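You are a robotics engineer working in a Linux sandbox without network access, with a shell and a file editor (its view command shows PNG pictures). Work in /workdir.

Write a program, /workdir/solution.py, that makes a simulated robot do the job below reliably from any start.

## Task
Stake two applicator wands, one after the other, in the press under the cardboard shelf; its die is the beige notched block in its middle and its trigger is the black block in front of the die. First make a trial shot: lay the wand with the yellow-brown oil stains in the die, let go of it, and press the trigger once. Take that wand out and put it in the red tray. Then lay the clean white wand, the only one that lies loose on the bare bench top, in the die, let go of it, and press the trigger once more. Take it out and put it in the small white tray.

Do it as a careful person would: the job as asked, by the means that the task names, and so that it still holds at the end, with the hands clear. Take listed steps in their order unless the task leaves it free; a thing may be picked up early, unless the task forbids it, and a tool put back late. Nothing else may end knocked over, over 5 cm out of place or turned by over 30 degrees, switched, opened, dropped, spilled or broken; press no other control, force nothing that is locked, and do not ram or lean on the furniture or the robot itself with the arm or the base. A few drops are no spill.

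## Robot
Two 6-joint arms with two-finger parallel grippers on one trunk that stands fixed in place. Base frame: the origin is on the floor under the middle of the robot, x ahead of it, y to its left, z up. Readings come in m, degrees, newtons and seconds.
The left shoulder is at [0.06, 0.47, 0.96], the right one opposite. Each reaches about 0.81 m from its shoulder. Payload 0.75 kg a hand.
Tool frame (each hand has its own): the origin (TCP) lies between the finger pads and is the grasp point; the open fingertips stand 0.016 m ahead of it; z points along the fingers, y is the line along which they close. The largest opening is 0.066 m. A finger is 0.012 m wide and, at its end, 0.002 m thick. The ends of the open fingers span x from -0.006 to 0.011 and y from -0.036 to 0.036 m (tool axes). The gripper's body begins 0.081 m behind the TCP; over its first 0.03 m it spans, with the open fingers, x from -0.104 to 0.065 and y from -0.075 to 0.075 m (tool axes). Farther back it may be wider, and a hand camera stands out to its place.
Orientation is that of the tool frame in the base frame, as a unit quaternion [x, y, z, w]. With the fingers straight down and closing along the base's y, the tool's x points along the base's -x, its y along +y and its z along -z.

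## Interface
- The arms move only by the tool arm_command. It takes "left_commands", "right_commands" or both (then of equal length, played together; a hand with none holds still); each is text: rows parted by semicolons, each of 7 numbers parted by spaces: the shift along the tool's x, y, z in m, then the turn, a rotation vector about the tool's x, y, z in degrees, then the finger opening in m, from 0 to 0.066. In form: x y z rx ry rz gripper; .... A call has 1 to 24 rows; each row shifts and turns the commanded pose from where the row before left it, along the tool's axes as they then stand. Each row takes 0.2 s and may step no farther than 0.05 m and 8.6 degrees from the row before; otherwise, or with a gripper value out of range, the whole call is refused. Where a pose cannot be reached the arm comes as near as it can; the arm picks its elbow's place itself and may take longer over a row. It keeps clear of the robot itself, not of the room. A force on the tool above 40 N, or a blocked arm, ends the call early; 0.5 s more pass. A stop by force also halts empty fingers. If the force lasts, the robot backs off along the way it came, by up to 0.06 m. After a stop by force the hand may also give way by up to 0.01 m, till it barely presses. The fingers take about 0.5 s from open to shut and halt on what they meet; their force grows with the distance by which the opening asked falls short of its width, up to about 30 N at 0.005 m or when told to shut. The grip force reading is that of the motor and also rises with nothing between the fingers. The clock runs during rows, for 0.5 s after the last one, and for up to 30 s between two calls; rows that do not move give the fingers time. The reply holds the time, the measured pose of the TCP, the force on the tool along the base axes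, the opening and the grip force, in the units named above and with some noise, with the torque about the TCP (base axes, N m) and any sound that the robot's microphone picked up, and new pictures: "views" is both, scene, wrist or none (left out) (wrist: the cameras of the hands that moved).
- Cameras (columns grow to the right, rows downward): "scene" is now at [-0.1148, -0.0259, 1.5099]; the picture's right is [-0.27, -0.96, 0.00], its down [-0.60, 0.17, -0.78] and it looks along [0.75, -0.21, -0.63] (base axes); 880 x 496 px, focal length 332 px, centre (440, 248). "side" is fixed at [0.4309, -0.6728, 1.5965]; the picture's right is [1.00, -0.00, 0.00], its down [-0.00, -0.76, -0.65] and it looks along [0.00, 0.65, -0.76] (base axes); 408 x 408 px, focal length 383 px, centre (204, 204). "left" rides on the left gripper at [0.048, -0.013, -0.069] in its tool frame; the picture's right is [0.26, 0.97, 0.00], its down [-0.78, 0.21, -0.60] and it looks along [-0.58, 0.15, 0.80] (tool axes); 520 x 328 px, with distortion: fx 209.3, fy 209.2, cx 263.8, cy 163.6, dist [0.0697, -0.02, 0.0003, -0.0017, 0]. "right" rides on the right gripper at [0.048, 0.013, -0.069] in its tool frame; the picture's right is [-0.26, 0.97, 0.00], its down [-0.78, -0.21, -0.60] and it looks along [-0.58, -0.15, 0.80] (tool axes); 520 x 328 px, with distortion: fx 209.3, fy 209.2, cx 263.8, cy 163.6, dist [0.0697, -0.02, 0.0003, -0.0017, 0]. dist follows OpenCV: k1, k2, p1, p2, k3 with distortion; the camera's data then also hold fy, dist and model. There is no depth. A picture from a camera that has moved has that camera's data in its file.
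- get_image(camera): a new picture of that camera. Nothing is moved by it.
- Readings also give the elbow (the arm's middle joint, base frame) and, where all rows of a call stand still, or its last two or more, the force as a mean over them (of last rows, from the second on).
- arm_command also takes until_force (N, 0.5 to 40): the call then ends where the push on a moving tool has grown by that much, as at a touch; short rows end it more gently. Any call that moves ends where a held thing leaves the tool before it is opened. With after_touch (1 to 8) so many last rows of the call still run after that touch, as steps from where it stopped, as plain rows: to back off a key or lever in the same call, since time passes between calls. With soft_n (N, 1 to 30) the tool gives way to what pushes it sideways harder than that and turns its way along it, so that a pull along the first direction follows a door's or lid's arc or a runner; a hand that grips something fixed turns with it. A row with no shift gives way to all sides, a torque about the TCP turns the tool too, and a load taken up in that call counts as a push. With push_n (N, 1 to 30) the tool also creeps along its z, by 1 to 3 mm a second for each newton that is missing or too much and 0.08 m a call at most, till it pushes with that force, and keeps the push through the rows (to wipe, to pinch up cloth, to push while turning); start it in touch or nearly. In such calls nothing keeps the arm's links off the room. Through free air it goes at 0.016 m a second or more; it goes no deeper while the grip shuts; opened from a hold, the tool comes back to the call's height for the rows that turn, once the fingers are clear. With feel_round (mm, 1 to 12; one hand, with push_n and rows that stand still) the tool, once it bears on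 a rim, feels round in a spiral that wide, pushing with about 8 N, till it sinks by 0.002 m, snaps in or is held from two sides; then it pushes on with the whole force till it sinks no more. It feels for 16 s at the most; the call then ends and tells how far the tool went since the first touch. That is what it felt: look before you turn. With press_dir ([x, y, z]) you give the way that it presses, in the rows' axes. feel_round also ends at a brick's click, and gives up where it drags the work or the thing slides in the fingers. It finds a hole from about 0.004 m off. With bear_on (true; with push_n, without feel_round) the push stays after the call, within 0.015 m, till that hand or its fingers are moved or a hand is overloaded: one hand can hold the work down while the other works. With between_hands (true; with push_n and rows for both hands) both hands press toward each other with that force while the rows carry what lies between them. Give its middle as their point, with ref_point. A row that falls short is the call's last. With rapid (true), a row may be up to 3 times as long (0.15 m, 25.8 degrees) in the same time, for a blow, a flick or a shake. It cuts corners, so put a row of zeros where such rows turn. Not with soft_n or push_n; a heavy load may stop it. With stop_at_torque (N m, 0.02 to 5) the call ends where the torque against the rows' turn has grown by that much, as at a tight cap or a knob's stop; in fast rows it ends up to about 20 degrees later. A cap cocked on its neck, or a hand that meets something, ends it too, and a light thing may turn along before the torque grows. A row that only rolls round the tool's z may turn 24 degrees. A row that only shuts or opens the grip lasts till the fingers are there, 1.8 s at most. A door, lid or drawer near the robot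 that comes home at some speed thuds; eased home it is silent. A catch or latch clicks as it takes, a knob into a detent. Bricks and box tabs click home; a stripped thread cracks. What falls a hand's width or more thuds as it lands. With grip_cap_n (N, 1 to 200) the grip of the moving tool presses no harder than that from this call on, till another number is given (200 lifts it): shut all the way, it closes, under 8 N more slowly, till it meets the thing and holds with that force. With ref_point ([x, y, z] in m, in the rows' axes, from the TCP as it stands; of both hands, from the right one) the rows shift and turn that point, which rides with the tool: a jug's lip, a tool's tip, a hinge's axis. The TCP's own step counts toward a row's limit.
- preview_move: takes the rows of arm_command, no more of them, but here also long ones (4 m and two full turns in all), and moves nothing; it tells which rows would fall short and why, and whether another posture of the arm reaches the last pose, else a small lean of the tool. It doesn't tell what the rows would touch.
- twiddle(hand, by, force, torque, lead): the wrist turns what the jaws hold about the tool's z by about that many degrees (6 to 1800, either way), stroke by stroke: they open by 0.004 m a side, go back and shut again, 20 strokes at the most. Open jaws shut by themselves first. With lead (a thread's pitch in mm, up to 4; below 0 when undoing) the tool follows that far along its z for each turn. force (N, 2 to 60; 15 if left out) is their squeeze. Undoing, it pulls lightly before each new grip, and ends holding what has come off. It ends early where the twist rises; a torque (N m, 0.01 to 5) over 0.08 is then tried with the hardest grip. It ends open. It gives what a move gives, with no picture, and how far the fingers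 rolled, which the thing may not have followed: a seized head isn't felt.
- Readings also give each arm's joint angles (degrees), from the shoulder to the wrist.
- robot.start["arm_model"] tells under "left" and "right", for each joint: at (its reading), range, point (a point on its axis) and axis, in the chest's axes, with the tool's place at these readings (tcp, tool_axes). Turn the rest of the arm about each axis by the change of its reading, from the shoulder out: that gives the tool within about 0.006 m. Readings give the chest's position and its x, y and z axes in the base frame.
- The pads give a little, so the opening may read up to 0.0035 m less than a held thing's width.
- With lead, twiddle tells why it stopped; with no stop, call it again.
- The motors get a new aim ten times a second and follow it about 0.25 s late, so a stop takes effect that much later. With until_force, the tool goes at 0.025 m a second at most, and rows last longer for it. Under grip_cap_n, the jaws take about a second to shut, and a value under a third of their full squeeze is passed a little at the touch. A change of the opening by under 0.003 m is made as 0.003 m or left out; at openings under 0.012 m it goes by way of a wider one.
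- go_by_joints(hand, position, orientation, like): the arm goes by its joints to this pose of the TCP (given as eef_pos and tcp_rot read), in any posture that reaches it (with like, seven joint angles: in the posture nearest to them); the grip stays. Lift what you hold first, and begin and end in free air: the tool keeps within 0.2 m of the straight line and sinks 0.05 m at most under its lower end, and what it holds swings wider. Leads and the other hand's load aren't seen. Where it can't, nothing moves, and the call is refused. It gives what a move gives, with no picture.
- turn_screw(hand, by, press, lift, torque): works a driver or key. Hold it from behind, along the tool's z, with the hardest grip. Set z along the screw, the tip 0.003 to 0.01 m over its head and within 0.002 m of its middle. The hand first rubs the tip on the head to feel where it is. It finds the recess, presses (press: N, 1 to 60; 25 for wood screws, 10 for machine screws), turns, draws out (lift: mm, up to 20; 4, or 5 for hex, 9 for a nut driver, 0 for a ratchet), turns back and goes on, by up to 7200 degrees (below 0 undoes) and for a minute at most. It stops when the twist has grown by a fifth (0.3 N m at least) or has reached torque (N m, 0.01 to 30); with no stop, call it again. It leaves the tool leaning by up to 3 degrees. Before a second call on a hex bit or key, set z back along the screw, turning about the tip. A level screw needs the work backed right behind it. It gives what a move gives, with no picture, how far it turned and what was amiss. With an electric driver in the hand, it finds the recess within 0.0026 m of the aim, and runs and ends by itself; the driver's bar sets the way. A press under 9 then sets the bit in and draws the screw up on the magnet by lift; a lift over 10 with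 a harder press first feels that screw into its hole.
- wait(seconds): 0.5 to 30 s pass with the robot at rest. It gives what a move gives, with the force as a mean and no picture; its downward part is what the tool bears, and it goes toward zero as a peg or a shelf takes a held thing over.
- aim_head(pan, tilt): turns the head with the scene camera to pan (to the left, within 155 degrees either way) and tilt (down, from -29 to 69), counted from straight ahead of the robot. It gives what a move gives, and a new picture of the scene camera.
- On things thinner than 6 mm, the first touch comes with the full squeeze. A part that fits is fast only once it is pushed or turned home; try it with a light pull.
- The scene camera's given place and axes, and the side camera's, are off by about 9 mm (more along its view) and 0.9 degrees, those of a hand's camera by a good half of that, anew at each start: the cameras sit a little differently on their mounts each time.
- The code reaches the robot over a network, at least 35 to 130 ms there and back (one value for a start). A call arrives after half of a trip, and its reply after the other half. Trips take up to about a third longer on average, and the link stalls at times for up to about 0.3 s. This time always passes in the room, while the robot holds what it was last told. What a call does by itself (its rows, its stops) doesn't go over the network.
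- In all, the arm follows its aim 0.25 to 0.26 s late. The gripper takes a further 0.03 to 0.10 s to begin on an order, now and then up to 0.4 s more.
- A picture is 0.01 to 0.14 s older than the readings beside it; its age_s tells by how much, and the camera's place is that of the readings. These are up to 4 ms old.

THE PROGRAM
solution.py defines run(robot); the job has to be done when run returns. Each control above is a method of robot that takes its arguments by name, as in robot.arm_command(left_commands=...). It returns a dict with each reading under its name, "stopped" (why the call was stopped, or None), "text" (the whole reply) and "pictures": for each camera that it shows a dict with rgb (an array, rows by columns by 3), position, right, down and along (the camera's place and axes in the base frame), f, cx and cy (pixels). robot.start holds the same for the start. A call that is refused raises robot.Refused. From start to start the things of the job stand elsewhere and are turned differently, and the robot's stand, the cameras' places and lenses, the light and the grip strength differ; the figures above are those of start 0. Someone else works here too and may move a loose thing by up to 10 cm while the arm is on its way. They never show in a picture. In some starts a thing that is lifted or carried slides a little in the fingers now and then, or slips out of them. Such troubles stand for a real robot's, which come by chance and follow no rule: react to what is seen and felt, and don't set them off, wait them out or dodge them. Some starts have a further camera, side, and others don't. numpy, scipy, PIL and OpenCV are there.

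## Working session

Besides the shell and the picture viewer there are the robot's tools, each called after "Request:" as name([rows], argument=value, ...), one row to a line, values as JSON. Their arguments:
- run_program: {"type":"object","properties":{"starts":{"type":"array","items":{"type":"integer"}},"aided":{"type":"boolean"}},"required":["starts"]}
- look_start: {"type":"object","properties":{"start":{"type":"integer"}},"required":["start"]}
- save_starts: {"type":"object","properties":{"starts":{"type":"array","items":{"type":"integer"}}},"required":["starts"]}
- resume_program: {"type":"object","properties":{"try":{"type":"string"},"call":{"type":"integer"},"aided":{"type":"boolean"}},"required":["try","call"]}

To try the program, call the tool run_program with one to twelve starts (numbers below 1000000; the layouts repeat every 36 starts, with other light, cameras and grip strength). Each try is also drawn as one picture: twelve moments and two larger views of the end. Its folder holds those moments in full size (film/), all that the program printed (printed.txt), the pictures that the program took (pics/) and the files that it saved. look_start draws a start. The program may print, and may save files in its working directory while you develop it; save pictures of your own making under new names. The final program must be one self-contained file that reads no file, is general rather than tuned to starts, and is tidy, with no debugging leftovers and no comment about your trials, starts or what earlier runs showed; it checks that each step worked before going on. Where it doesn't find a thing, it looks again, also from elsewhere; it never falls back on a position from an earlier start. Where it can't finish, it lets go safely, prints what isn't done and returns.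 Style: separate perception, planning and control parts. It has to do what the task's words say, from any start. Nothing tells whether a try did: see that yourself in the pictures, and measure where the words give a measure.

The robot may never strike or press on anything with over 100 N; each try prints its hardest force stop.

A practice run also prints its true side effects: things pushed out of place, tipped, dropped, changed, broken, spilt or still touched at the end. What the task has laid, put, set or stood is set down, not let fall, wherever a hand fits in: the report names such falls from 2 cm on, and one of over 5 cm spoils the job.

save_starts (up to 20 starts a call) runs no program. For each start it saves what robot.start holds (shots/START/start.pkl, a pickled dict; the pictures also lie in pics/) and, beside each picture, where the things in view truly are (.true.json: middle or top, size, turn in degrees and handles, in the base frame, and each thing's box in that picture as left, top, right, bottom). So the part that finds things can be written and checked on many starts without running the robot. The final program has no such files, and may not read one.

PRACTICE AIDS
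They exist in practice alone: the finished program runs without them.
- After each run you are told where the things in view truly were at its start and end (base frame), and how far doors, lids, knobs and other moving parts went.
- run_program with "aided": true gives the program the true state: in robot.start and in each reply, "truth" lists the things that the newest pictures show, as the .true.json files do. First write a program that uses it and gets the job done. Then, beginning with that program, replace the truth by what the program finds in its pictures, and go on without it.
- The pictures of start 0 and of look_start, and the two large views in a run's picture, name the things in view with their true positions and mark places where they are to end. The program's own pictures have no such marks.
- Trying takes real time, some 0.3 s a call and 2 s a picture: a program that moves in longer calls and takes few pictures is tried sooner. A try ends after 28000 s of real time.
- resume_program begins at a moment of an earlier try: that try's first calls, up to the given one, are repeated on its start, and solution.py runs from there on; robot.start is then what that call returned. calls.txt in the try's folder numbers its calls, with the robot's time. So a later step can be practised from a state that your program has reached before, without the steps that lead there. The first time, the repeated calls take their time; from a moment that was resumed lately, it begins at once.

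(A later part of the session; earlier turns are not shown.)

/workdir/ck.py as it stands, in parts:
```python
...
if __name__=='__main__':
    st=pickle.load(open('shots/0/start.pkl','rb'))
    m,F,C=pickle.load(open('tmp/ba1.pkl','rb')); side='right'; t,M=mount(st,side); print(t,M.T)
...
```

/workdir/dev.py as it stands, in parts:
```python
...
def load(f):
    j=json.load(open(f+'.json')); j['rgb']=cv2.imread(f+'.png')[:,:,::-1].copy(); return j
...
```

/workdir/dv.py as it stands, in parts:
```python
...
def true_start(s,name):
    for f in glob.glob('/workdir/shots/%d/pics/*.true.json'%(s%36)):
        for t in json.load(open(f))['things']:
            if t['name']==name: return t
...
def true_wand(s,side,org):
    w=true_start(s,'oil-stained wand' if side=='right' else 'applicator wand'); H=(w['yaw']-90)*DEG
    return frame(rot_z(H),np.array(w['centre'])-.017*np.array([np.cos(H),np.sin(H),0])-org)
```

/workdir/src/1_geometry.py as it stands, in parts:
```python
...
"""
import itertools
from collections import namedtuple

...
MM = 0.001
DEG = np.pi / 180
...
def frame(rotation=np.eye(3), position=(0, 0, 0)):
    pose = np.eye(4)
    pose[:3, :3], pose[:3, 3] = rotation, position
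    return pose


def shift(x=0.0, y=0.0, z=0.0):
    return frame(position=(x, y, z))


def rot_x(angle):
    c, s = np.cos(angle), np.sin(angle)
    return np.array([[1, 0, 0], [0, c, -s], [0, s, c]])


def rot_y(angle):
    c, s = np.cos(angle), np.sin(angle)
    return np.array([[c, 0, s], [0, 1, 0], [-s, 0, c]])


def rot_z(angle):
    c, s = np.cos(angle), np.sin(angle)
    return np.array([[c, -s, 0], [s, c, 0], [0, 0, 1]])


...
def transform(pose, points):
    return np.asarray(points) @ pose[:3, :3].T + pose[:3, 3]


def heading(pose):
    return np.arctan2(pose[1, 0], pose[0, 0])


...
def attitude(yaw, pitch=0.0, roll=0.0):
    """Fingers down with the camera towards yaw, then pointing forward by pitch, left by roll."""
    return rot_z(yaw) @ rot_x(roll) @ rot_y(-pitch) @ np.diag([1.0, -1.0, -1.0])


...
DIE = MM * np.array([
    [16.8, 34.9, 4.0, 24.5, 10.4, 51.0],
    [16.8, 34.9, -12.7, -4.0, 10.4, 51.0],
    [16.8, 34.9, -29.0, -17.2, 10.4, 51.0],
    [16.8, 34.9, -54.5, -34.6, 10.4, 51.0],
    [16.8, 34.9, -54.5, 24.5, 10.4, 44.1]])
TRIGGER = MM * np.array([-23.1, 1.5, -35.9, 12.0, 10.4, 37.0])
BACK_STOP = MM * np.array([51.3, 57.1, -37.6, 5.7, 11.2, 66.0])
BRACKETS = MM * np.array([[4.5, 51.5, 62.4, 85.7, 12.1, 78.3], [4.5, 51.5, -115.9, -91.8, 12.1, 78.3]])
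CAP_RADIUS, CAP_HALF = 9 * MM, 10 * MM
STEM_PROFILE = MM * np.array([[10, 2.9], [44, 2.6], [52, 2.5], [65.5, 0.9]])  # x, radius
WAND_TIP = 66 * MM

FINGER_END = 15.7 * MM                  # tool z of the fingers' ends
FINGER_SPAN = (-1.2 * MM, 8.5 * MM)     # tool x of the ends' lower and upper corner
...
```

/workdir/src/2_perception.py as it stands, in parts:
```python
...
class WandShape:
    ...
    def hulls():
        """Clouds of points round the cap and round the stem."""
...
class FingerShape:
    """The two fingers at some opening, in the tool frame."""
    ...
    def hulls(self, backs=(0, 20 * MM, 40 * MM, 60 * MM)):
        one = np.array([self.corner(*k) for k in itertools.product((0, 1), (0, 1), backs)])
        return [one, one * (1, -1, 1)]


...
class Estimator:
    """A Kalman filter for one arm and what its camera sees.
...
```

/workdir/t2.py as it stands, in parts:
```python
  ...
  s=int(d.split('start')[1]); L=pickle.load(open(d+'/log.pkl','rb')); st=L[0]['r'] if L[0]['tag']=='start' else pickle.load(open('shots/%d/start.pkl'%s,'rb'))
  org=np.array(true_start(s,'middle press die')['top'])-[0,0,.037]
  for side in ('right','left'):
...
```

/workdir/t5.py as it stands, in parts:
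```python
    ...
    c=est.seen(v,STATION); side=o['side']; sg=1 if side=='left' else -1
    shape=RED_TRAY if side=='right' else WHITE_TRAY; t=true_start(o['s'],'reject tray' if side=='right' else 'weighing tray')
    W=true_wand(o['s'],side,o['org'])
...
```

```bash
cd /workdir; cat > src/3_planning.py <<'EOF'


# ======================================================================================
# Planning: grips, stances and routes that the arm reaches with room to spare
# ======================================================================================
FIXTURES = np.vstack([DIE, TRIGGER, BACK_STOP, BRACKETS, MM * np.array([
    [-65, 900, -1200, 1200, -60, 0],                             # bench top
    [-37, 130, -172, 143, 0, 10.7],                              # base plate
    [-27, 60, 62, 211, 0, 26], [-27, 60, -237, -92, 0, 26],      # feet and bolts
    [4, 52, 87, 211, 0, 70], [4, 52, -237, -115, 0, 70],         # cylinders
    [35, 75, 90, 141, 0, 125], [35, 75, -169, -120, 0, 125],     # air fittings
    [-20, 52, 203, 213, 0, 65], [-20, 52, -239, -229, 0, 65],    # guards
    [-20, 4, 120, 211, 0, 43], [-20, 4, -237, -150, 0, 43],
    [72, 432, -265, 296, 0, 125],                                # what stands under the shelf
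    [72, 432, -265, 335, 125, 146], [115, 432, -265, 335, 146, 260],  # shelf and its load
    [225, 300, -355, -265, 0, 70],                               # air valve
    [-40, 150, 520, 710, 0, 220]])])                             # fan
BENCH_EDGE = FIXTURES[9, 0]
HAND_BODY = MM * np.array([[-30, 30, -75, 75, -110, -81], [30, 70, -35, 35, -110, -60],
                           [-115, -30, -25, 25, -140, -92], [-35, 35, -35, 35, -230, -110]])
JOINT_RANGE = DEG * np.array([[-170, -95, 17, -170, 12, -171], [170, 66, 150, 170, 122, 171]])

LAID = shift(-17 * MM, 0, TRIGGER[5] + CAP_RADIUS)   # the stem in the notch, the cap on the trigger
BUTTON = np.array([-11 * MM, -24 * MM, TRIGGER[5]])  # where the trigger is free beside the cap
GRIP_DEPTH = 4.5 * MM                                # of the fingertips below the cap's axis
GRIP_GAP = 28 * MM                                   # the fingers' opening round a cap
HOVER = 45 * MM

Plan = namedtuple("Plan", "hold set_down")


def skin(box, spacing=15 * MM):
    """Points on the faces of a box."""
    ranges = box.reshape(3, 2)
    points = np.array(list(itertools.product(*(np.linspace(a, b, 2 + int((b - a) / spacing))
                                               for a, b in ranges))))
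    return points[(points[..., None] == ranges).any((1, 2))]


HAND_SKIN = np.vstack([skin(box) for box in HAND_BODY])
WAND_SKIN = np.vstack(WAND.hulls())


@functools.lru_cache(maxsize=None)
def hand_points(opening):
    """Points on the hand, each with a margin that grows with its distance from the fingertips."""
    backs = MM * np.array([0, 3, 6, 10, 15, 20, 27, 35, 45, 55, 65, 80])
    fingers = np.vstack(FingerShape(opening).hulls(backs))
    fingers[:, 0] = fingers[:, 0].clip(-30 * MM, 30 * MM)
    points = np.vstack([fingers, HAND_SKIN])
    return points, 0.08 * norm(points[:, [0, 2]] - (0, FINGER_END), axis=1)


def distances(points, pose, boxes):
    """How far each point is from the nearest box (below zero inside one)."""
    local = transform(inv(pose), points)
    boxes = boxes[((boxes[:, 0::2] < local.max(0) + 0.03) & (boxes[:, 1::2] > local.min(0) - 0.03)).all(1)]
    outside = np.maximum(boxes[:, 0::2] - local[:, None], local[:, None] - boxes[:, 1::2])
    return (norm(outside.clip(0), axis=2) + outside.max(2).clip(max=0)).min(1, initial=0.03)


def tray_walls(tray):
    (x, y), (u, v) = tray.half, tray.half - 8 * MM
    return np.array([[u, x, -y, y, 0, tray.level], [-x, -u, -y, y, 0, tray.level],
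                     [-x, x, v, y, 0, tray.level], [-x, x, -y, -v, 0, tray.level]])


def hold_of(pitch, reverse=False, depth=GRIP_DEPTH):
    """A wand's pose in the tool when its cap is taken with the fingers leaning by pitch."""
    turn = attitude(0, pitch)
    spot = np.array([6 * MM * np.sin(pitch), 0, np.ptp(FINGER_SPAN) / 2 * abs(np.sin(pitch)) - depth])
    return inv(frame(rot_z(np.pi * reverse)) @ frame(turn, spot - turn @ (np.mean(FINGER_SPAN), 0, FINGER_END)))


def level(pose):
    return frame(rot_z(heading(pose)), pose[:3, 3])


class Planner:
    """Plans for one arm. All poses are in the station frame."""

    def __init__(self, estimator):
        self.estimator = estimator
        self.outward = 1 if estimator.side == "left" else -1
        self.obstacles = {"fixtures": (np.eye(4), FIXTURES)}

    def reaches(self, tool):
        joints = self.estimator.joints(tool)
        return bool(((joints > JOINT_RANGE[0]) & (joints < JOINT_RANGE[1])).all())

    def room(self, points, margins=0.0):
        return min((distances(points, *obstacle) - margins).min() for obstacle in self.obstacles.values())

    def hand_room(self, tool, opening):
        points, margins = hand_points(round(opening, 3))
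        return self.room(transform(tool, points), margins)

    def stance(self, wand, hold, least_room=0.0, most_roll=32):
        """The tool's pose with the least roll round a wand at which it can come down and rise again."""
        for roll in sorted(range(-most_roll, most_roll + 1, 2), key=abs):
            tool = wand @ frame(rot_x(roll * DEG)) @ inv(hold)
            above = [shift(z=height) @ tool for height in (0, HOVER, HOVER / 2)]
            if (all(self.reaches(pose) for pose in above)
                    and all(self.hand_room(pose, GRIP_GAP) > least_room for pose in above)):
                return tool
        return None

    def die_holds(self):
        """The holds with which this arm reaches the die best."""
        costs = {}
        for pitch in (30, 35, 25, 40, 20):
            tool = self.stance(LAID, hold_of(pitch * DEG), -8 * MM)
            if tool is not None:
                costs[pitch] = max(abs(tool[2, 1]), 0.1)
        return [hold_of(pitch * DEG) for pitch, cost in costs.items() if cost < min(costs.values()) + 0.04]

    def plan_pick(self, wand, holds, is_bare):
        """A hold for a lying wand, and, if it is none of the wished ones, where to set it down anew."""
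        for hold in holds:
            if self.stance(wand, hold, most_roll=10) is not None:
                return Plan(hold, None)
        others = [hold_of(pitch * DEG, reverse) for pitch in (10, 20, 0, -10, 30) for reverse in (False, True)]
        others = [hold for hold in others if self.stance(wand, hold, most_roll=14) is not None]
        for spot in self.bench_spots(wand):
            if self.room(transform(shift(z=5 * MM) @ spot, WAND_SKIN)) > 4 * MM and is_bare(spot) and any(
                    self.stance(spot, hold, 2 * MM, 0) is not None for hold in holds[:1]):
                for hold in others:
                    if self.stance(spot, hold, 2 * MM, 4) is not None:
                        return Plan(hold, spot)
        return None

    def bench_spots(self, wand):
        """Poses for a wand on the free bench beside the press, the handiest first."""
        spots = [frame(rot_z(turn * DEG), (x, self.outward * y, CAP_RADIUS)) for turn in range(-60, 61, 15)
                 for x in (-0.025, -0.01, 0.005, 0.025) for y in np.arange(0.27, 0.45, 0.015)]
        spots = [spot for spot in spots if self.room(transform(shift(z=0.03) @ spot, WAND_SKIN)) > 20 * MM]
        return sorted(spots, key=lambda spot: norm(spot[:2, 3] - wand[:2, 3]) + 0.03 * abs(heading(spot)))

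    def tray_stance(self, tray, place, hold):
        """The tool's pose for laying a held wand down in a tray, as level as may be."""
        for dip, turn in itertools.product((0, 8, 16, 24), (0, 12, -12, 24, -24, 90)):
            options = []
            for flip, ahead in itertools.product((0, 180), (-20, -28, -10, 0)):
                wand = level(place) @ frame(rot_z((turn + flip) * DEG)) @ frame(rot_y(dip * DEG), (ahead * MM, 0, 0))
                wand[2, 3] += TRAY_FLOOR + 3 * MM - transform(wand, WAND_SKIN)[:, 2].min()
                if distances(transform(wand, WAND_SKIN), place, tray_walls(tray)).min() > 8 * MM:
                    options.append(wand)
            for wand in sorted(options, key=lambda wand: -round(wand[0, 0], 3)):
                tool = self.stance(wand, hold, 3 * MM, 16)
                if tool is not None:
                    return tool
        return None

    def segment(self, start, goal):
        """Poses on a straight line, turning the way that the joints allow."""
        first, last = self.estimator.joints(start), self.estimator.joints(goal)
        count = int(max(norm(goal[:3, 3] - start[:3, 3]) / 0.025, np.abs(last - first).max() / (8 * DEG))) + 1
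        return [frame(self.estimator.tool(first + (last - first) * share)[:3, :3],
                      start[:3, 3] + (goal[:3, 3] - start[:3, 3]) * share)
                for share in np.arange(1, count) / count] + [goal]

    def route(self, start, goal, opening, hold=None):
        """A way through free air: straight if that has room, else over raised and drawn back poses."""
        def room(tool):
            wand_room = 1.0 if hold is None else self.room(transform(tool @ hold, WAND_SKIN))
            return min(self.hand_room(tool, opening), wand_room)

        def raised(tool, height, limit):
            return frame(tool[:3, :3], (min(tool[0, 3], limit), tool[1, 3], max(tool[2, 3], height)))

        wanted = min(15 * MM, room(start) - 2 * MM, room(goal) - 2 * MM)
        best = (-np.inf, None)
        for limit, height in itertools.product((1.0, -0.03, -0.08), (0.0, 0.09, 0.13, 0.18, 0.24)):
            corners = [start, raised(start, height, 1.0), raised(start, height, limit),
                       raised(goal, height, limit), raised(goal, height, 1.0), goal]
            path = [pose for ends in zip(corners, corners[1:]) if not np.allclose(*ends)
                    for pose in self.segment(*ends)]
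            joints = np.array([self.estimator.joints(pose) for pose in [start] + path])
            if (len(path) and np.abs(np.diff(joints, axis=0)).max() > 30 * DEG
                    or (joints < JOINT_RANGE[0] - 4 * DEG)[1:].any() or (joints > JOINT_RANGE[1] + 3 * DEG)[1:].any()):
                continue
            least = min((room(pose) for pose in path), default=1.0)
            if least >= wanted:
                return path
            best = max(best, (least, path), key=lambda item: item[0])
        return best[1] if best[0] > min(wanted, 3 * MM) else None
EOF
python3 - <<'EOF'
import re
p='/workdir/src/1_geometry.py'; s=open(p).read()
s=s.replace("import itertools\n","import functools\nimport itertools\n")
s=s.replace("WAND_TIP = 66 * MM\n","WAND_TIP = 66 * MM\nTRAY_FLOOR = 3 * MM\n")
open(p,'w').write(s)
EOF
cat > t6.py <<'EOF'
from dv import *
st=pickle.load(open('shots/0/start.pkl','rb'))
def ypr(T):
    R=T[:3,:3]@np.diag([1.,-1,-1]); a=Rotation.from_matrix(R).as_euler('ZXY',degrees=True); return '(%s y%.0f p%.0f r%.0f)'%((T[:3,3]*1000).round().astype(int),a[0],-a[2],a[1])
for s in eval(sys.argv[1]):
  org=np.array(true_start(s,'middle press die')['top'])-[0,0,.037]
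  for side in ('right','left'):
    t0=time.time()
    est=Estimator(side,st); est.set(STATION,shift(*org),(1,)*6); P=Planner(est)
    shape=RED_TRAY if side=='right' else WHITE_TRAY; t=true_start(s,'reject tray' if side=='right' else 'weighing tray')
    place=frame(rot_z(t['yaw']*DEG),np.r_[np.array(t['centre'][:2])-org[:2],0]); P.obstacles['tray']=(place,tray_walls(shape))
    W=true_wand(s,side,org); H=P.die_holds(); pl=P.plan_pick(W,H,lambda s:True)
    m='%d %s %s holds %d die %s room %.1f'%(s,side,org[:2],len(H),ypr(P.stance(LAID,H[0],-.008)),1000*P.hand_room(P.stance(LAID,H[0],-.008),GRIP_GAP))
    if pl is None: print(m,'NO PLAN'); continue
    A=P.stance(W,pl.hold); m+=' pick '+ypr(A); up=shift(z=HOVER)
    if pl.set_down is not None:
        B=P.stance(pl.set_down,pl.hold); r=P.route(up@A,up@B,.018,pl.hold); m+=' set %s h%.0f route %s'%(ypr(B),heading(pl.set_down)/DEG,r and len(r)); A=P.stance(pl.set_down,H[0])
    D=P.stance(LAID,H[0],-.008); r=P.route(up@A,up@D,.018,H[0]); m+=' toDie %s'%(r and (len(r),round(max(p[2,3] for p in r),3),round(min(p[0,3] for p in r),3)),)
    T=P.tray_stance(shape,place,H[0])
    if T is None: m+=' NO TRAY'
    else:
        r=P.route(up@D,up@T,.018,H[0]); m+=' tray %s yaw%.0f %s'%(ypr(T),t['yaw'],r and (len(r),round(max(p[2,3] for p in r),3),round(min(p[0,3] for p in r),3)))
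    print(m.replace('np.float64',''),'t %.1f'%(time.time()-t0))
EOF
python3 t6.py "range(14)"
```

```text
0 right [ 0.48 -0.04] holds 5 die ([-25   0  56] y-0 p30 r0) room 4.4 pick ([ -20 -282   20] y-90 p10 r0) set ([ -29 -311   20] y-45 p10 r0) h-45 route 6 toDie (22, (0.18), (-0.031)) NO TRAY t 1.4
0 left [ 0.48 -0.04] holds 4 die ([-25   2  55] y-0 p30 r-14) room 1.2 pick ([ 18 312  19] y19 p30 r-0) set ([-21 337  19] y-120 p30 r2) h60 route 39 toDie (22, (0.18), (-0.029)) NO TRAY t 1.0
1 right [ 0.48 -0.04] holds 5 die ([-25   0  56] y-0 p30 r0) room 4.4 pick ([ -20 -282   20] y-90 p10 r0) set ([ -30 -285   20] y-0 p10 r0) h0 route 12 toDie (21, (0.18), (-0.033)) tray ([ 145 -433   25] y-9 p30 r0) yaw-9 (36, (0.18), (-0.03)) t 0.3
1 left [ 0.48 -0.04] holds 4 die ([-25   2  55] y-0 p30 r-14) room 1.2 pick ([ 18 312  19] y19 p30 r-0) set ([-21 337  19] y-120 p30 r2) h60 route 39 toDie (22, (0.18), (-0.029)) NO TRAY t 1.0
2 right [ 0.54 -0.04] holds 5 die ([-25   0  56] y-0 p30 r0) room 4.4 pick ([ -20 -282   20] y-90 p10 r0) set ([ -30 -285   20] y-0 p10 r0) h0 route 12 toDie (21, (0.18), (-0.033)) tray ([  99 -466   25] y63 p30 r0) yaw63 (37, (0.18), (-0.025)) t 0.3
2 left [ 0.54 -0.04] holds 3 die ([-25   5  54] y0 p30 r-30) room -2.0 pick ([ 18 312  19] y19 p30 r-0) set ([-21 337  19] y-120 p30 r2) h60 route 40 toDie (22, (0.18), (-0.029)) NO TRAY t 0.9
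3 right [0.54 0.01] holds 3 die ([-25  -2  55] y-0 p30 r14) room 0.7 pick ([ -20 -282   20] y-90 p10 r0) set ([ -30 -285   20] y-0 p10 r0) h0 route 12 toDie (21, (0.18), (-0.033)) tray ([ 116 -441   27] y83 p22 r-10) yaw82 (35, (0.18), (-0.025)) t 0.3
3 left [0.54 0.01] holds 2 die ([-26   1  55] y0 p35 r-8) room 2.8 pick ([ 17 312  19] y19 p30 r-0) set ([-21 337  19] y-120 p30 r2) h60 route 40 toDie (22, (0.18), (-0.029)) NO TRAY t 0.9
4 right [0.48 0.06] holds 4 die ([-25  -3  55] y-0 p30 r20) room -0.8 pick ([ -20 -282   20] y-90 p10 r0) set ([ -30 -285   20] y-0 p10 r0) h0 route 12 toDie (21, (0.18), (-0.033)) tray ([  89 -402   25] y-56 p30 r2) yaw-56 (30, (0.24), (-0.025)) t 0.3
4 left [0.48 0.06] holds 5 die ([-25   0  56] y-0 p30 r0) room 4.4 pick ([ 17 312  19] y19 p30 r-0) set ([-21 337  19] y-120 p30 r2) h60 route 39 toDie (22, (0.18), (-0.029)) NO TRAY t 1.3
5 right [ 0.48 -0.04] holds 5 die ([-25   0  56] y-0 p30 r0) room 4.4 pick ([ -20 -282   20] y-90 p10 r0) set ([ -30 -285   20] y-0 p10 r0) h0 route 12 toDie (21, (0.18), (-0.033)) tray ([  70 -426   25] y97 p30 r0) yaw-83 (38, (0.24), (-0.025)) t 0.4
5 left [ 0.48 -0.04] holds 4 die ([-25   2  55] y-0 p30 r-14) room 1.2 pick ([ 18 312  19] y19 p30 r-0) set ([-21 337  19] y-120 p30 r2) h60 route 39 toDie (22, (0.18), (-0.029)) NO TRAY t 1.1
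6 right [0.48 0.01] holds 5 die ([-25   0  56] y0 p30 r2) room 3.8 pick ([ -20 -282   20] y-90 p10 r0) set ([ -30 -285   20] y-0 p10 r0) h0 route 12 toDie (21, (0.18), (-0.033)) tray ([ 125 -426   27] y113 p22 r-10) yaw112 (37, (0.24), (-0.025)) t 0.5
6 left [0.48 0.01] holds 5 die ([-25   0  56] y-0 p30 r0) room 4.4 pick ([ 17 312  19] y19 p30 r-0) set ([-21 337  19] y-120 p30 r2) h60 route 39 toDie (22, (0.18), (-0.029)) NO TRAY t 1.2
7 right [ 0.48 -0.04] holds 5 die ([-25   0  56] y-0 p30 r0) room 4.4 pick ([ -20 -282   20] y-90 p10 r0) set ([ -30 -285   20] y-0 p10 r0) h0 route 12 toDie (21, (0.18), (-0.033)) tray ([ 118 -375   25] y72 p30 r0) yaw72 (41, (0.24), (-0.025)) t 0.3
7 left [ 0.48 -0.04] holds 4 die ([-25   2  55] y-0 p30 r-14) room 1.2 pick ([ 17 312  19] y19 p30 r-0) set ([-21 337  19] y-120 p30 r2) h60 route 39 toDie (22, (0.18), (-0.029)) NO TRAY t 1.1
8 right [ 0.54 -0.04] holds 5 die ([-25   0  56] y-0 p30 r0) room 4.4 pick ([ -20 -282   20] y-90 p10 r0) set ([ -30 -285   20] y-0 p10 r0) h0 route 12 toDie (21, (0.18), (-0.033)) tray ([ 151 -389   27] y-39 p22 r10) yaw142 (34, (0.18), (-0.03)) t 0.4
8 left [ 0.54 -0.04] holds 3 die ([-25   5  54] y0 p30 r-30) room -2.0 pick ([ 18 312  19] y19 p30 r-0) set ([-21 337  19] y-120 p30 r2) h60 route 40 toDie (22, (0.18), (-0.029)) NO TRAY t 0.9
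9 right [ 0.48 -0.04] holds 5 die ([-25   0  56] y-0 p30 r0) room 4.4 pick ([ -20 -282   20] y-90 p10 r0) set ([ -29 -319   20] y45 p10 r0) h45 route 28 toDie (33, (0.13), (-0.031)) tray ([  80 -354   27] y-19 p22 r4) yaw-30 (30, (0.18), (-0.03)) t 0.7
9 left [ 0.48 -0.04] holds 4 die ([-25   2  55] y-0 p30 r-14) room 1.2 pick ([ 17 312  19] y19 p30 r-0) set ([-21 337  19] y-120 p30 r2) h60 route 39 toDie (22, (0.18), (-0.029)) NO TRAY t 1.1
10 right [ 0.48 -0.04] holds 5 die ([-25   0  56] y-0 p30 r0) room 4.4 pick ([ -20 -282   20] y-90 p10 r0) set ([ -30 -285   20] y-0 p10 r0) h0 route 12 toDie (21, (0.18), (-0.033)) tray ([  82 -415   25] y98 p30 r0) yaw98 (38, (0.24), (-0.025)) t 0.4
10 left [ 0.48 -0.04] holds 4 die ([-25   2  55] y-0 p30 r-14) room 1.2 pick ([ 17 312  19] y19 p30 r-0) set ([-21 337  19] y-120 p30 r2) h60 route 39 toDie (22, (0.18), (-0.029)) NO TRAY t 1.1
11 right [ 0.54 -0.09] holds 5 die ([-25   0  56] y-0 p30 r0) room 4.4 pick ([ -20 -282   20] y-90 p10 r0) set ([ -28 -335   20] y60 p10 r0) h60 route 26 toDie (32, (0.13), (-0.029)) tray ([  74 -374   25] y84 p30 r-2) yaw84 (40, (0.24), (-0.025)) t 0.4Traceback (most recent call last):
  File "/workdir/t6.py", line 13, in <module>
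    m='%d %s %s holds %d die %s room %.1f'%(s,side,org[:2],len(H),ypr(P.stance(LAID,H[0],-.008)),1000*P.hand_room(P.stance(LAID,H[0],-.008),GRIP_GAP))
                                                                                    ~^^^
IndexError: list index out of range
```

```bash
cd /workdir; sed -i 's/\[\[-170, -95, 17, -170, 12, -171\], \[170, 66, 150, 170, 122, 171\]\]/[[-170, -85, 17, -170, 12, -171], [170, 78, 150, 170, 122, 171]]/' src/3_planning.py; python3 t6.py "[0,2,3,4,11]"; cat > t7.py <<'EOF'
from dv import *
st=pickle.load(open('shots/0/start.pkl','rb'))
s=0; side='left'
org=np.array(true_start(s,'middle press die')['top'])-[0,0,.037]
est=Estimator(side,st); est.set(STATION,shift(*org),(1,)*6); P=Planner(est)
shape=WHITE_TRAY; t=true_start(s,'weighing tray')
place=frame(rot_z(t['yaw']*DEG),np.r_[np.array(t['centre'][:2])-org[:2],0]); P.obstacles['tray']=(place,tray_walls(shape))
print(place[:3,3])
for turn in (0,-12,-24):
 for roll in (0,-10,-20,-30):
  wand=place@frame(rot_z(turn*DEG))@shift(-.028,0,.015); tool=wand@frame(rot_x(roll*DEG))@inv(hold_of(30*DEG))
  print(turn,roll,est.joints(tool)/DEG,[round(1000*P.hand_room(shift(z=h)@tool,GRIP_GAP),1) for h in (0,.022,.045)])
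EOF
python3 t7.py
```

```text
0 right [ 0.48 -0.04] holds 5 die ([-25   0  56] y-0 p30 r0) room 4.4 pick ([ -20 -282   20] y-90 p10 r0) set ([ -29 -311   20] y-45 p10 r0) h-45 route 6 toDie (22, (0.18), (-0.031)) NO TRAY t 2.5
0 left [ 0.48 -0.04] holds 5 die ([-25   0  56] y-0 p30 r0) room 4.4 pick ([ 18 312  19] y19 p30 r-0) set ([-21 337  19] y-120 p30 r2) h60 route 39 toDie (21, (0.101), (-0.08)) NO TRAY t 2.1
2 right [ 0.54 -0.04] holds 5 die ([-25   0  56] y-0 p30 r0) room 4.4 pick ([ -20 -282   20] y-90 p10 r0) set ([ -30 -285   20] y-0 p10 r0) h0 route 12 toDie (21, (0.18), (-0.033)) tray ([  99 -466   25] y63 p30 r0) yaw63 (37, (0.18), (-0.025)) t 0.4
2 left [ 0.54 -0.04] holds 2 die ([-26   1  55] y0 p35 r-8) room 2.8 pick ([ 18 312  19] y19 p30 r-0) set ([-21 337  19] y-120 p30 r2) h60 route 40 toDie (21, (0.1), (-0.08)) NO TRAY t 1.4
3 right [0.54 0.01] holds 5 die ([-25   0  56] y-0 p30 r0) room 4.4 pick ([ -20 -282   20] y-90 p10 r0) set ([ -30 -285   20] y-0 p10 r0) h0 route 12 toDie (19, (0.101), (-0.08)) tray ([ 117 -443   25] y82 p30 r-0) yaw82 (39, (0.13), (-0.03)) t 0.4
3 left [0.54 0.01] holds 5 die ([-25   0  56] y-0 p30 r0) room 4.4 pick ([ 17 312  19] y19 p30 r-0) set ([-21 337  19] y-120 p30 r2) h60 route 40 toDie (22, (0.18), (-0.029)) NO TRAY t 1.2
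4 right [0.48 0.06] holds 4 die ([-25  -1  56] y-0 p30 r4) room 3.3 pick ([ -20 -282   20] y-90 p10 r0) set ([ -30 -285   20] y-0 p10 r0) h0 route 12 toDie (19, (0.101), (-0.08)) tray ([  89 -402   25] y-56 p30 r2) yaw-56 (27, (0.101), (-0.08)) t 0.5
4 left [0.48 0.06] holds 5 die ([-25   0  56] y-0 p30 r0) room 4.4 pick ([ 17 312  19] y19 p30 r-0) set ([-21 337  19] y-120 p30 r2) h60 route 39 toDie (22, (0.18), (-0.029)) NO TRAY t 1.8
11 right [ 0.54 -0.09] holds 5 die ([-25   0  56] y-0 p30 r0) room 4.4 pick ([ -20 -282   20] y-90 p10 r0) set ([ -28 -335   20] y60 p10 r0) h60 route 26 toDie (32, (0.13), (-0.029)) tray ([  74 -374   25] y84 p30 r0) yaw84 (41, (0.24), (-0.025)) t 0.4
11 left [ 0.54 -0.09] holds 2 die ([-26   4  54] y-0 p35 r-28) room -1.6 pick ([ 18 312  19] y19 p30 r-0) set ([-21 337  19] y-120 p30 r2) h60 route 41 toDie (22, (0.18), (-0.029)) NO TRAY t 1.4
[0.11 0.38 0.  ]
0 0 [-18.47  46.93  90.58  33.97  16.47 131.  ] [np.float64(-2.7), np.float64(-1.0), np.float64(-3.6)]
0 -10 [-14.34  46.2   92.92  -7.62   9.51 170.14] [np.float64(0.2), np.float64(-0.6), np.float64(0.5)]
0 -20 [ -10.17   46.61   94.51  -66.82   12.77 -132.86] [np.float64(-1.3), np.float64(2.6), np.float64(10.1)]
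0 -30 [  -6.17   48.13   95.31  -88.48   22.14 -113.29] [np.float64(-21.4), np.float64(-21.4), np.float64(-11.2)]
-12 0 [-14.69  46.28  91.96   6.56  11.86 171.24] [np.float64(0.2), np.float64(1.6), np.float64(5.4)]
-12 -10 [ -10.37   46.63   92.02  -40.66   14.62 -143.88] [np.float64(-2.0), np.float64(10.1), np.float64(10.1)]
-12 -20 [  -6.2    48.04   91.39  -63.24   22.74 -123.72] [np.float64(-11.5), np.float64(-11.5), np.float64(-8.4)]
-12 -30 [  -2.34   50.44   90.11  -73.42   32.2  -116.14] [np.float64(-43.3), np.float64(-40.4), np.float64(-31.5)]
-24 0 [ -10.85   46.6    91.28  -27.37   14.32 -141.92] [np.float64(-2.7), np.float64(5.0), np.float64(8.7)]
-24 -10 [  -6.75   48.04   89.04  -47.89   23.17 -124.04] [np.float64(-13.5), np.float64(-13.5), np.float64(-3.3)]
-24 -20 [  -2.94   50.46   86.18  -56.94   32.97 -118.  ] [np.float64(-41.4), np.float64(-35.0), np.float64(-26.7)]
-24 -30 [   0.47   53.74   82.79  -62.29   42.77 -116.14] [np.float64(-64.9), np.float64(-57.7), np.float64(-48.6)]
```

```bash
cd /workdir; python3 - <<'EOF'
p='/workdir/src/3_planning.py'; s=open(p).read()
a=s.index("FIXTURES = "); b=s.index("HAND_BODY = ")
s=s[:a]+'''KEEP_OUT = np.vstack([DIE, TRIGGER, BACK_STOP, BRACKETS, MM * np.array([
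    [-65, 900, -1200, 1200, -60, 0],                                  # bench top
    [-37, 130, -172, 143, 0, 10.7],                                   # base plate
    [-27, 60, 62, 211, 0, 26], [-27, 60, -237, -92, 0, 26],           # feet and bolts
    [4, 52, 87, 211, 0, 70], [4, 52, -237, -115, 0, 70],              # cylinders
    [35, 75, 90, 141, 0, 125], [35, 75, -169, -120, 0, 125],          # air fittings
    [-20, 52, 203, 213, 0, 65], [-20, 52, -239, -229, 0, 65],         # guards
    [-20, 4, 120, 211, 0, 43], [-20, 4, -237, -150, 0, 43],
    [72, 432, -265, 335, 125, 146], [115, 432, -265, 335, 146, 260],  # shelf and its load
    [72, 432, -237, 204, 0, 125], [72, 432, 204, 296, 0, 65],         # under the shelf
    [225, 300, -355, -265, 0, 70],                                    # air valve
    [-22, 22, 398, 442, 0, 32], [55, 210, 440, 550, 0, 45],           # odds and ends
    [-40, 150, 520, 710, 0, 220]])])                                  # fan
'''+s[b:]
s=s.replace('{"fixtures": (np.eye(4), FIXTURES)}','{"workplace": (np.eye(4), KEEP_OUT)}')
s=s.replace("tray.half - 8 * MM","tray.half - 5 * MM")
a=s.index("    def plan_pick(")
s=s[:a]+'''    def plan_pick(self, wand, holds):
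        """A hold for a lying wand and, if it is none of the wished ones, where to set it down anew."""
        for hold in holds:
            if self.stance(wand, hold, most_roll=10) is not None:
                return Plan(hold, None)
        others = [hold_of(pitch * DEG, reverse) for pitch in (10, 20, 0, -10, 30) for reverse in (False, True)]
        others = [hold for hold in others if self.stance(wand, hold, most_roll=12) is not None]
        for spot in self.bench_spots(wand):
            if self.stance(spot, holds[0], 2 * MM, 0) is not None:
                for hold in others:
                    if self.stance(spot, hold, 2 * MM, 6) is not None:
                        return Plan(hold, spot)
        return None

    def bench_spots(self, wand):
        """Poses for a wand on the free bench beside the press, the handiest first."""
        spots = [frame(rot_z(turn * DEG), (x, self.outward * y, CAP_RADIUS)) for turn in range(-75, 76, 15)
                 for x in (-0.02, -0.005, 0.01, 0.025) for y in np.arange(0.27, 0.45, 0.015)]
        spots = [spot for spot in spots if self.room(transform(shift(z=0.018) @ spot, WAND_SKIN)) > 17 * MM]
        return sorted(spots, key=lambda spot: norm(spot[:2, 3] - wand[:2, 3]) + 0.03 * abs(heading(spot)))

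    def tray_stance(self, tray, place, hold):
        """The tool's pose for laying a held wand down in a tray, as level and central as may be."""
        options = []
        for dip, turn, ahead, aside in itertools.product(
                (0, 8, 16, 24), range(0, 360, 15), (-30, -20, -10, 0), (0, -10, 10, -20, 20)):
            wand = level(place) @ frame(rot_z(turn * DEG)) @ frame(rot_y(dip * DEG), (ahead * MM, aside * MM, 0))
            points = transform(wand, WAND_SKIN)
            wand[2, 3] = TRAY_FLOOR + 3 * MM - points[:, 2].min()
            spare = (tray.half - np.abs(transform(inv(place), points)[:, :2])).min()
            if spare > 12 * MM:
                options.append((dip * MM - min(spare, 25 * MM) + 0.01 * abs(heading(wand)), wand))
        for _, wand in sorted(options, key=lambda option: option[0]):
            tool = self.stance(wand, hold, 3 * MM, 12)
            if tool is not None:
                return tool
        return None

    def segment(self, start, goal):
        """Poses on a straight line, turning the way that the joints allow."""
        first, last = self.estimator.joints(start), self.estimator.joints(goal)
        count = int(max(norm(goal[:3, 3] - start[:3, 3]) / 0.025, np.abs(last - first).max() / (8 * DEG))) + 1
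        return [frame(self.estimator.tool(first + (last - first) * share)[:3, :3],
                      start[:3, 3] + (goal[:3, 3] - start[:3, 3]) * share)
                for share in np.arange(1, count) / count] + [goal]

    def route(self, start, goal, opening, hold=None):
        """A way through free air: straight if that has room, else over raised and drawn back poses."""
        def room(tool):
            wand_room = 1.0 if hold is None else self.room(transform(tool @ hold, WAND_SKIN))
            return min(self.hand_room(tool, opening), wand_room)

        def shortfall(tool):
            near_ends = [gap + 0.2 * norm(tool[:3, 3] - end[:3, 3]) - 4 * MM for gap, end in ends]
            return min(14 * MM, *near_ends) - room(tool)

        def raised(tool, height, limit=1.0):
            return frame(tool[:3, :3], (min(tool[0, 3], limit), tool[1, 3], max(tool[2, 3], height)))

        ends = [(room(start), start), (room(goal), goal)]
        best = (6 * MM, None)
        for height, limit in itertools.product((0.0, 0.09, 0.11, 0.14, 0.18, 0.24), (1.0, -0.02, -0.045, -0.08)):
            corners = [start, raised(start, height), raised(start, height, limit),
                       raised(goal, height, limit), raised(goal, height), goal]
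            path = [pose for leg in zip(corners, corners[1:]) if not np.allclose(*leg)
                    for pose in self.segment(*leg)] or [goal]
            joints = np.array([self.estimator.joints(pose) for pose in [start] + path])
            if np.abs(np.diff(joints, axis=0)).max() < 30 * DEG and within_range(joints[1:], 3 * DEG):
                best = min(best, (max(map(shortfall, path)), path), key=lambda option: option[0])
                if best[0] <= 0:
                    break
        return best[1]
'''
s=s.replace('''        joints = self.estimator.joints(tool)
        return bool(((joints > JOINT_RANGE[0]) & (joints < JOINT_RANGE[1])).all())
''','''        return within_range(self.estimator.joints(tool))
''')
s=s.replace('''def level(pose):''','''def within_range(joints, grace=0.0):
    return bool(((joints > JOINT_RANGE[0] - grace) & (joints < JOINT_RANGE[1] + grace)).all())


def level(pose):''')
open(p,'w').write(s)
EOF
sed -i 's/P.plan_pick(W,H,lambda s:True)/P.plan_pick(W,H)/' t6.py; python3 t6.py "range(36)" | cut -c1-260 | awk '{ $3="";$4=""; print}' | sed 's/holds . die.*room//; s/pick ([^)]*) //' | awk 'NR<=16 || /NO|None/'
```

```text
0 right   -0.04]  4.4 set ([ -25 -327 20] y-30 p10 r0) h-30 route 9 toDie (22, (0.101), (-0.08)) tray ([ 124 -336 37] y99 p14 r0) yaw159 (36, (0.101), (-0.08)) t 9.6
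0 left   -0.04]  4.4 NO PLAN
1 right   -0.04]  4.4 set ([ -25 -285 20] y-0 p10 r0) h0 route 12 toDie (20, (0.101), (-0.08)) tray ([ 145 -440 25] y6 p30 r-2) yaw-9 (48, (0.11), (-0.08)) t 0.9
1 left   -0.04]  4.4 NO PLAN
2 right   -0.04]  4.4 set ([ -25 -285 20] y-0 p10 r0) h0 route 12 toDie (20, (0.101), (-0.08)) tray ([ 94 -462 25] y48 p30 r2) yaw63 (34, (0.101), (-0.08)) t 1.1
2 left   -0.04]  2.8 NO PLAN
3 right    4.4 set ([ -25 -285 20] y-0 p10 r0) h0 route 12 toDie (20, (0.101), (-0.08)) tray ([ 110 -441 25] y67 p30 r2) yaw82 (34, (0.101), (-0.08)) t 1.5
3 left    4.4 NO PLAN
4 right    3.3 set ([ -25 -285 20] y-0 p10 r0) h0 route 12 toDie (20, (0.101), (-0.08)) tray ([ 78 -398 25] y-41 p30 r-2) yaw-56 (26, (0.101), (-0.08)) t 1.2
4 left    4.4 NO PLAN
5 right   -0.04]  4.4 set ([ -25 -285 20] y-0 p10 r0) h0 route 12 toDie (20, (0.101), (-0.08)) tray ([ 63 -426 25] y82 p30 r2) yaw-83 (29, (0.101), (-0.08)) t 1.9
5 left   -0.04]  4.4 NO PLAN
6 right    4.4 set ([ -25 -285 20] y-0 p10 r0) h0 route 12 toDie (20, (0.101), (-0.08)) tray ([ 111 -396 25] y-38 p30 r-2) yaw112 (27, (0.101), (-0.08)) t 1.7
6 left    4.4 NO PLAN
7 right   -0.04]  4.4 set ([ -25 -285 20] y-0 p10 r0) h0 route 12 toDie (20, (0.101), (-0.08)) tray ([ 112 -372 25] y57 p30 r2) yaw72 (33, (0.101), (-0.08)) t 1.3
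7 left   -0.04]  4.4 NO PLAN
8 left   -0.04]  2.8 NO PLAN
9 left   -0.04]  4.4 NO PLAN
10 left   -0.04]  4.4 NO PLAN
11 left   -0.09]  -1.6 NO PLAN
12 left   -0.04]  4.4 NO PLAN
13 left   -0.09]  -1.6 NO PLAN
14 left   -0.04]  4.4 NO PLAN
15 left    4.4 NO PLAN
16 left   -0.04]  4.4 NO PLAN
17 left    4.4 NO PLAN
18 left    4.4 NO PLAN
19 left   -0.04]  4.4 NO PLAN
20 left   -0.04]  2.8 NO PLAN
21 left   -0.04]  4.4 NO PLAN
22 left   -0.04]  2.8 NO PLAN
23 left   -0.04]  4.4 NO PLAN
24 left   -0.04]  4.4 NO PLAN
25 left   -0.04]  4.4 NO PLAN
26 left    4.4 NO PLAN
27 left    4.4 NO PLAN
28 left    4.4 NO PLAN
29 left    4.4 NO PLAN
30 left   -0.04]  2.8 NO PLAN
31 left   -0.09]  -1.6 NO PLAN
32 left    4.4 NO PLAN
33 left    4.4 NO PLAN
34 left   -0.04]  4.4 NO PLAN
35 left    4.4 NO PLAN
```

```bash
cd /workdir; cat > t7.py <<'EOF'
from dv import *
st=pickle.load(open('shots/0/start.pkl','rb'))
s=int(sys.argv[1]); side='left'
org=np.array(true_start(s,'middle press die')['top'])-[0,0,.037]
est=Estimator(side,st); est.set(STATION,shift(*org),(1,)*6); P=Planner(est)
W=true_wand(s,side,org); print(W[:3,3])
def best(w,h,mr=12):
    o=[]
    for roll in range(-mr,mr+1,4):
        tool=w@frame(rot_x(roll*DEG))@inv(h)
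        if all(P.reaches(shift(z=z)@tool) for z in (0,.045)):
            pts,m=hand_points(.028); k=m>.003
            o.append((round(1000*min(P.room(transform(shift(z=z)@tool,pts[k]),m[k]) for z in (0,.022,.045))),roll))
    return '%4d/%3d'%max(o) if o else '   unr  '
for rev in (0,1): print('pick rev',rev,[ (p,best(W,hold_of(p*DEG,rev))) for p in (-30,-20,-10,0,10,15,20,25,30)])
for hd in (-75,-60,-30,0,30,45,60,75,90):
  for x,y in ((-.025,.28),(-.025,.31),(-.025,.34),(-.04,.31)):
    w=frame(rot_z(hd*DEG),(x,y,.009))
    print('%3d %.3f %.2f'%(hd,x,y),'wand %2.0f'%(1000*P.room(transform(shift(z=.018)@w,WAND_SKIN))),'regrip',best(w,hold_of(30*DEG),0),'| rev',*[best(w,hold_of(p*DEG,1),8) for p in (10,20,30)],'| fwd',*[best(w,hold_of(p*DEG,0),8) for p in (-30,-20)])
EOF
python3 t7.py 0
```

```text
[0.03 0.31 0.01]
pick rev 0 [(-30, '   1/ 12'), (-20, ' -12/ 12'), (-10, ' -13/ 12'), (0, ' -13/ 12'), (10, ' -20/ 12'), (15, ' -20/ 12'), (20, ' -19/ 12'), (25, ' -20/ 12'), (30, ' -21/  8')]
pick rev 1 [(-30, ' -21/ 12'), (-20, ' -20/ 12'), (-10, ' -19/  4'), (0, ' -17/  0'), (10, ' -15/ 12'), (15, '  -8/ 12'), (20, '  -4/ 12'), (25, '   4/ 12'), (30, '  10/ 12')]
-75 -0.025 0.28 wand  3 regrip    8/  0 | rev    2/  8  -15/  8  -31/  8 | fwd  -24/  8  -16/  8
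-75 -0.025 0.31 wand 18 regrip   10/  0 | rev    8/  8  -15/  8  -31/  8 | fwd  -13/  8   -3/  8
-75 -0.025 0.34 wand 18 regrip   -8/  0 | rev    8/  8  -15/  8  -31/  8 | fwd    3/  8   10/  8
-75 -0.040 0.31 wand 18 regrip   10/  0 | rev   10/  8  -13/  8  -29/  8 | fwd  -12/  0    1/  8
-60 -0.025 0.28 wand  9 regrip   10/  0 | rev   -5/  8  -21/  4  -33/ -4 | fwd  -23/  4  -14/  8
-60 -0.025 0.31 wand 18 regrip   10/  0 | rev    4/  8  -18/  4  -33/ -4 | fwd  -12/  8  -10/  4
-60 -0.025 0.34 wand 18 regrip    4/  0 | rev    4/  8  -18/  4  -27/ -8 | fwd   -8/  8    2/  8
-60 -0.040 0.31 wand 18 regrip   10/  0 | rev    7/  4  -16/  0  -34/  8 | fwd  -12/  8   -3/  4
-30 -0.025 0.28 wand 18 regrip    unr   | rev  -25/  4  -28/ -8  -43/ -8 | fwd    unr      unr  
-30 -0.025 0.31 wand 18 regrip    unr   | rev  -24/  0  -25/  8  -37/  8 | fwd    unr      unr  
-30 -0.025 0.34 wand 18 regrip    unr   | rev  -24/  0  -25/  8  -37/  0 | fwd  -35/ -8  -17/ -8
-30 -0.040 0.31 wand 18 regrip    unr   | rev  -23/  8  -24/  0  -35/  8 | fwd    unr      unr  
  0 -0.025 0.28 wand 18 regrip   10/  0 | rev  -24/  0  -26/  0  -35/ -8 | fwd  -27/  8  -13/  0
  0 -0.025 0.31 wand 18 regrip   10/  0 | rev  -24/  0  -26/  0  -33/  8 | fwd  -27/  8  -13/  0
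  0 -0.025 0.34 wand 18 regrip   10/  0 | rev  -20/ -8  -23/ -8  -23/ -8 | fwd  -22/ -8  -13/  0
  0 -0.040 0.31 wand 18 regrip   10/  0 | rev  -24/  0  -24/  0  -24/  0 | fwd  -14/  0   -3/  8
 30 -0.025 0.28 wand 18 regrip   10/  0 | rev  -18/ -8  -17/ -8  -22/ -4 | fwd  -18/ -8  -14/ -4
 30 -0.025 0.31 wand 18 regrip   10/  0 | rev    5/ -8   -6/ -8  -16/ -8 | fwd  -15/ -4   -7/ -8
 30 -0.025 0.34 wand 18 regrip   10/  0 | rev    9/ -8   -6/ -8  -15/ -8 | fwd  -14/  4    0/ -8
 30 -0.040 0.31 wand 18 regrip   10/  0 | rev   10/ -8    9/ -8   -6/ -8 | fwd   -1/ -8    3/ -8
 45 -0.025 0.28 wand 18 regrip    6/  0 | rev    6/ -8   -7/ -8  -16/  0 | fwd  -15/ -4   -3/ -8
 45 -0.025 0.31 wand 18 regrip    2/  0 | rev    7/ -8   -7/ -8  -16/  0 | fwd  -15/  4   -2/ -8
 45 -0.025 0.34 wand 11 regrip   10/  0 | rev    7/ -8    1/ -8  -17/  8 | fwd   -6/ -4    2/ -8
 45 -0.040 0.31 wand 18 regrip   10/  0 | rev   10/  0    8/ -8   -9/ -8 | fwd   -5/ -4    9/ -8
 60 -0.025 0.28 wand 18 regrip   -8/  0 | rev    9/ -8   -1/ -8  -11/ -8 | fwd   -8/ -8    2/ -8
 60 -0.025 0.31 wand 18 regrip   -4/  0 | rev    9/ -8    1/ -8  -11/ -4 | fwd   -6/ -4    2/ -8
 60 -0.025 0.34 wand  0 regrip   10/  0 | rev   10/ -4    8/ -4  -15/ -8 | fwd   -1/  0   10/ -4
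 60 -0.040 0.31 wand 18 regrip    1/  0 | rev   10/  0   10/ -8   -5/ -4 | fwd   -1/  0   10/ -4
 75 -0.025 0.28 wand 18 regrip  -10/  0 | rev   10/ -8   10/ -8   -6/  0 | fwd    7/ -8   10/ -8
 75 -0.025 0.31 wand 18 regrip   -1/  0 | rev   10/ -4   10/ -4    5/ -8 | fwd   -1/  0   10/ -4
 75 -0.025 0.34 wand -6 regrip    3/  0 | rev   10/  0    2/  4  -11/  8 | fwd   -1/  0   10/  0
 75 -0.040 0.31 wand 18 regrip    0/  0 | rev   10/  0   10/  0    4/ -8 | fwd    0/ -8   10/  0
 90 -0.025 0.28 wand 18 regrip  -15/  0 | rev   10/  0   10/  0   -2/ -8 | fwd   10/  0   10/  0
 90 -0.025 0.31 wand 18 regrip  -15/  0 | rev   10/  0   10/  0    8/ -8 | fwd    0/ -8   10/  0
 90 -0.025 0.34 wand  2 regrip  -15/  0 | rev   10/  0    2/  8  -13/  8 | fwd    0/ -8   10/  0
 90 -0.040 0.31 wand 18 regrip  -15/  0 | rev   10/  8   10/  8    9/ -8 | fwd    2/ -8   10/  4
```

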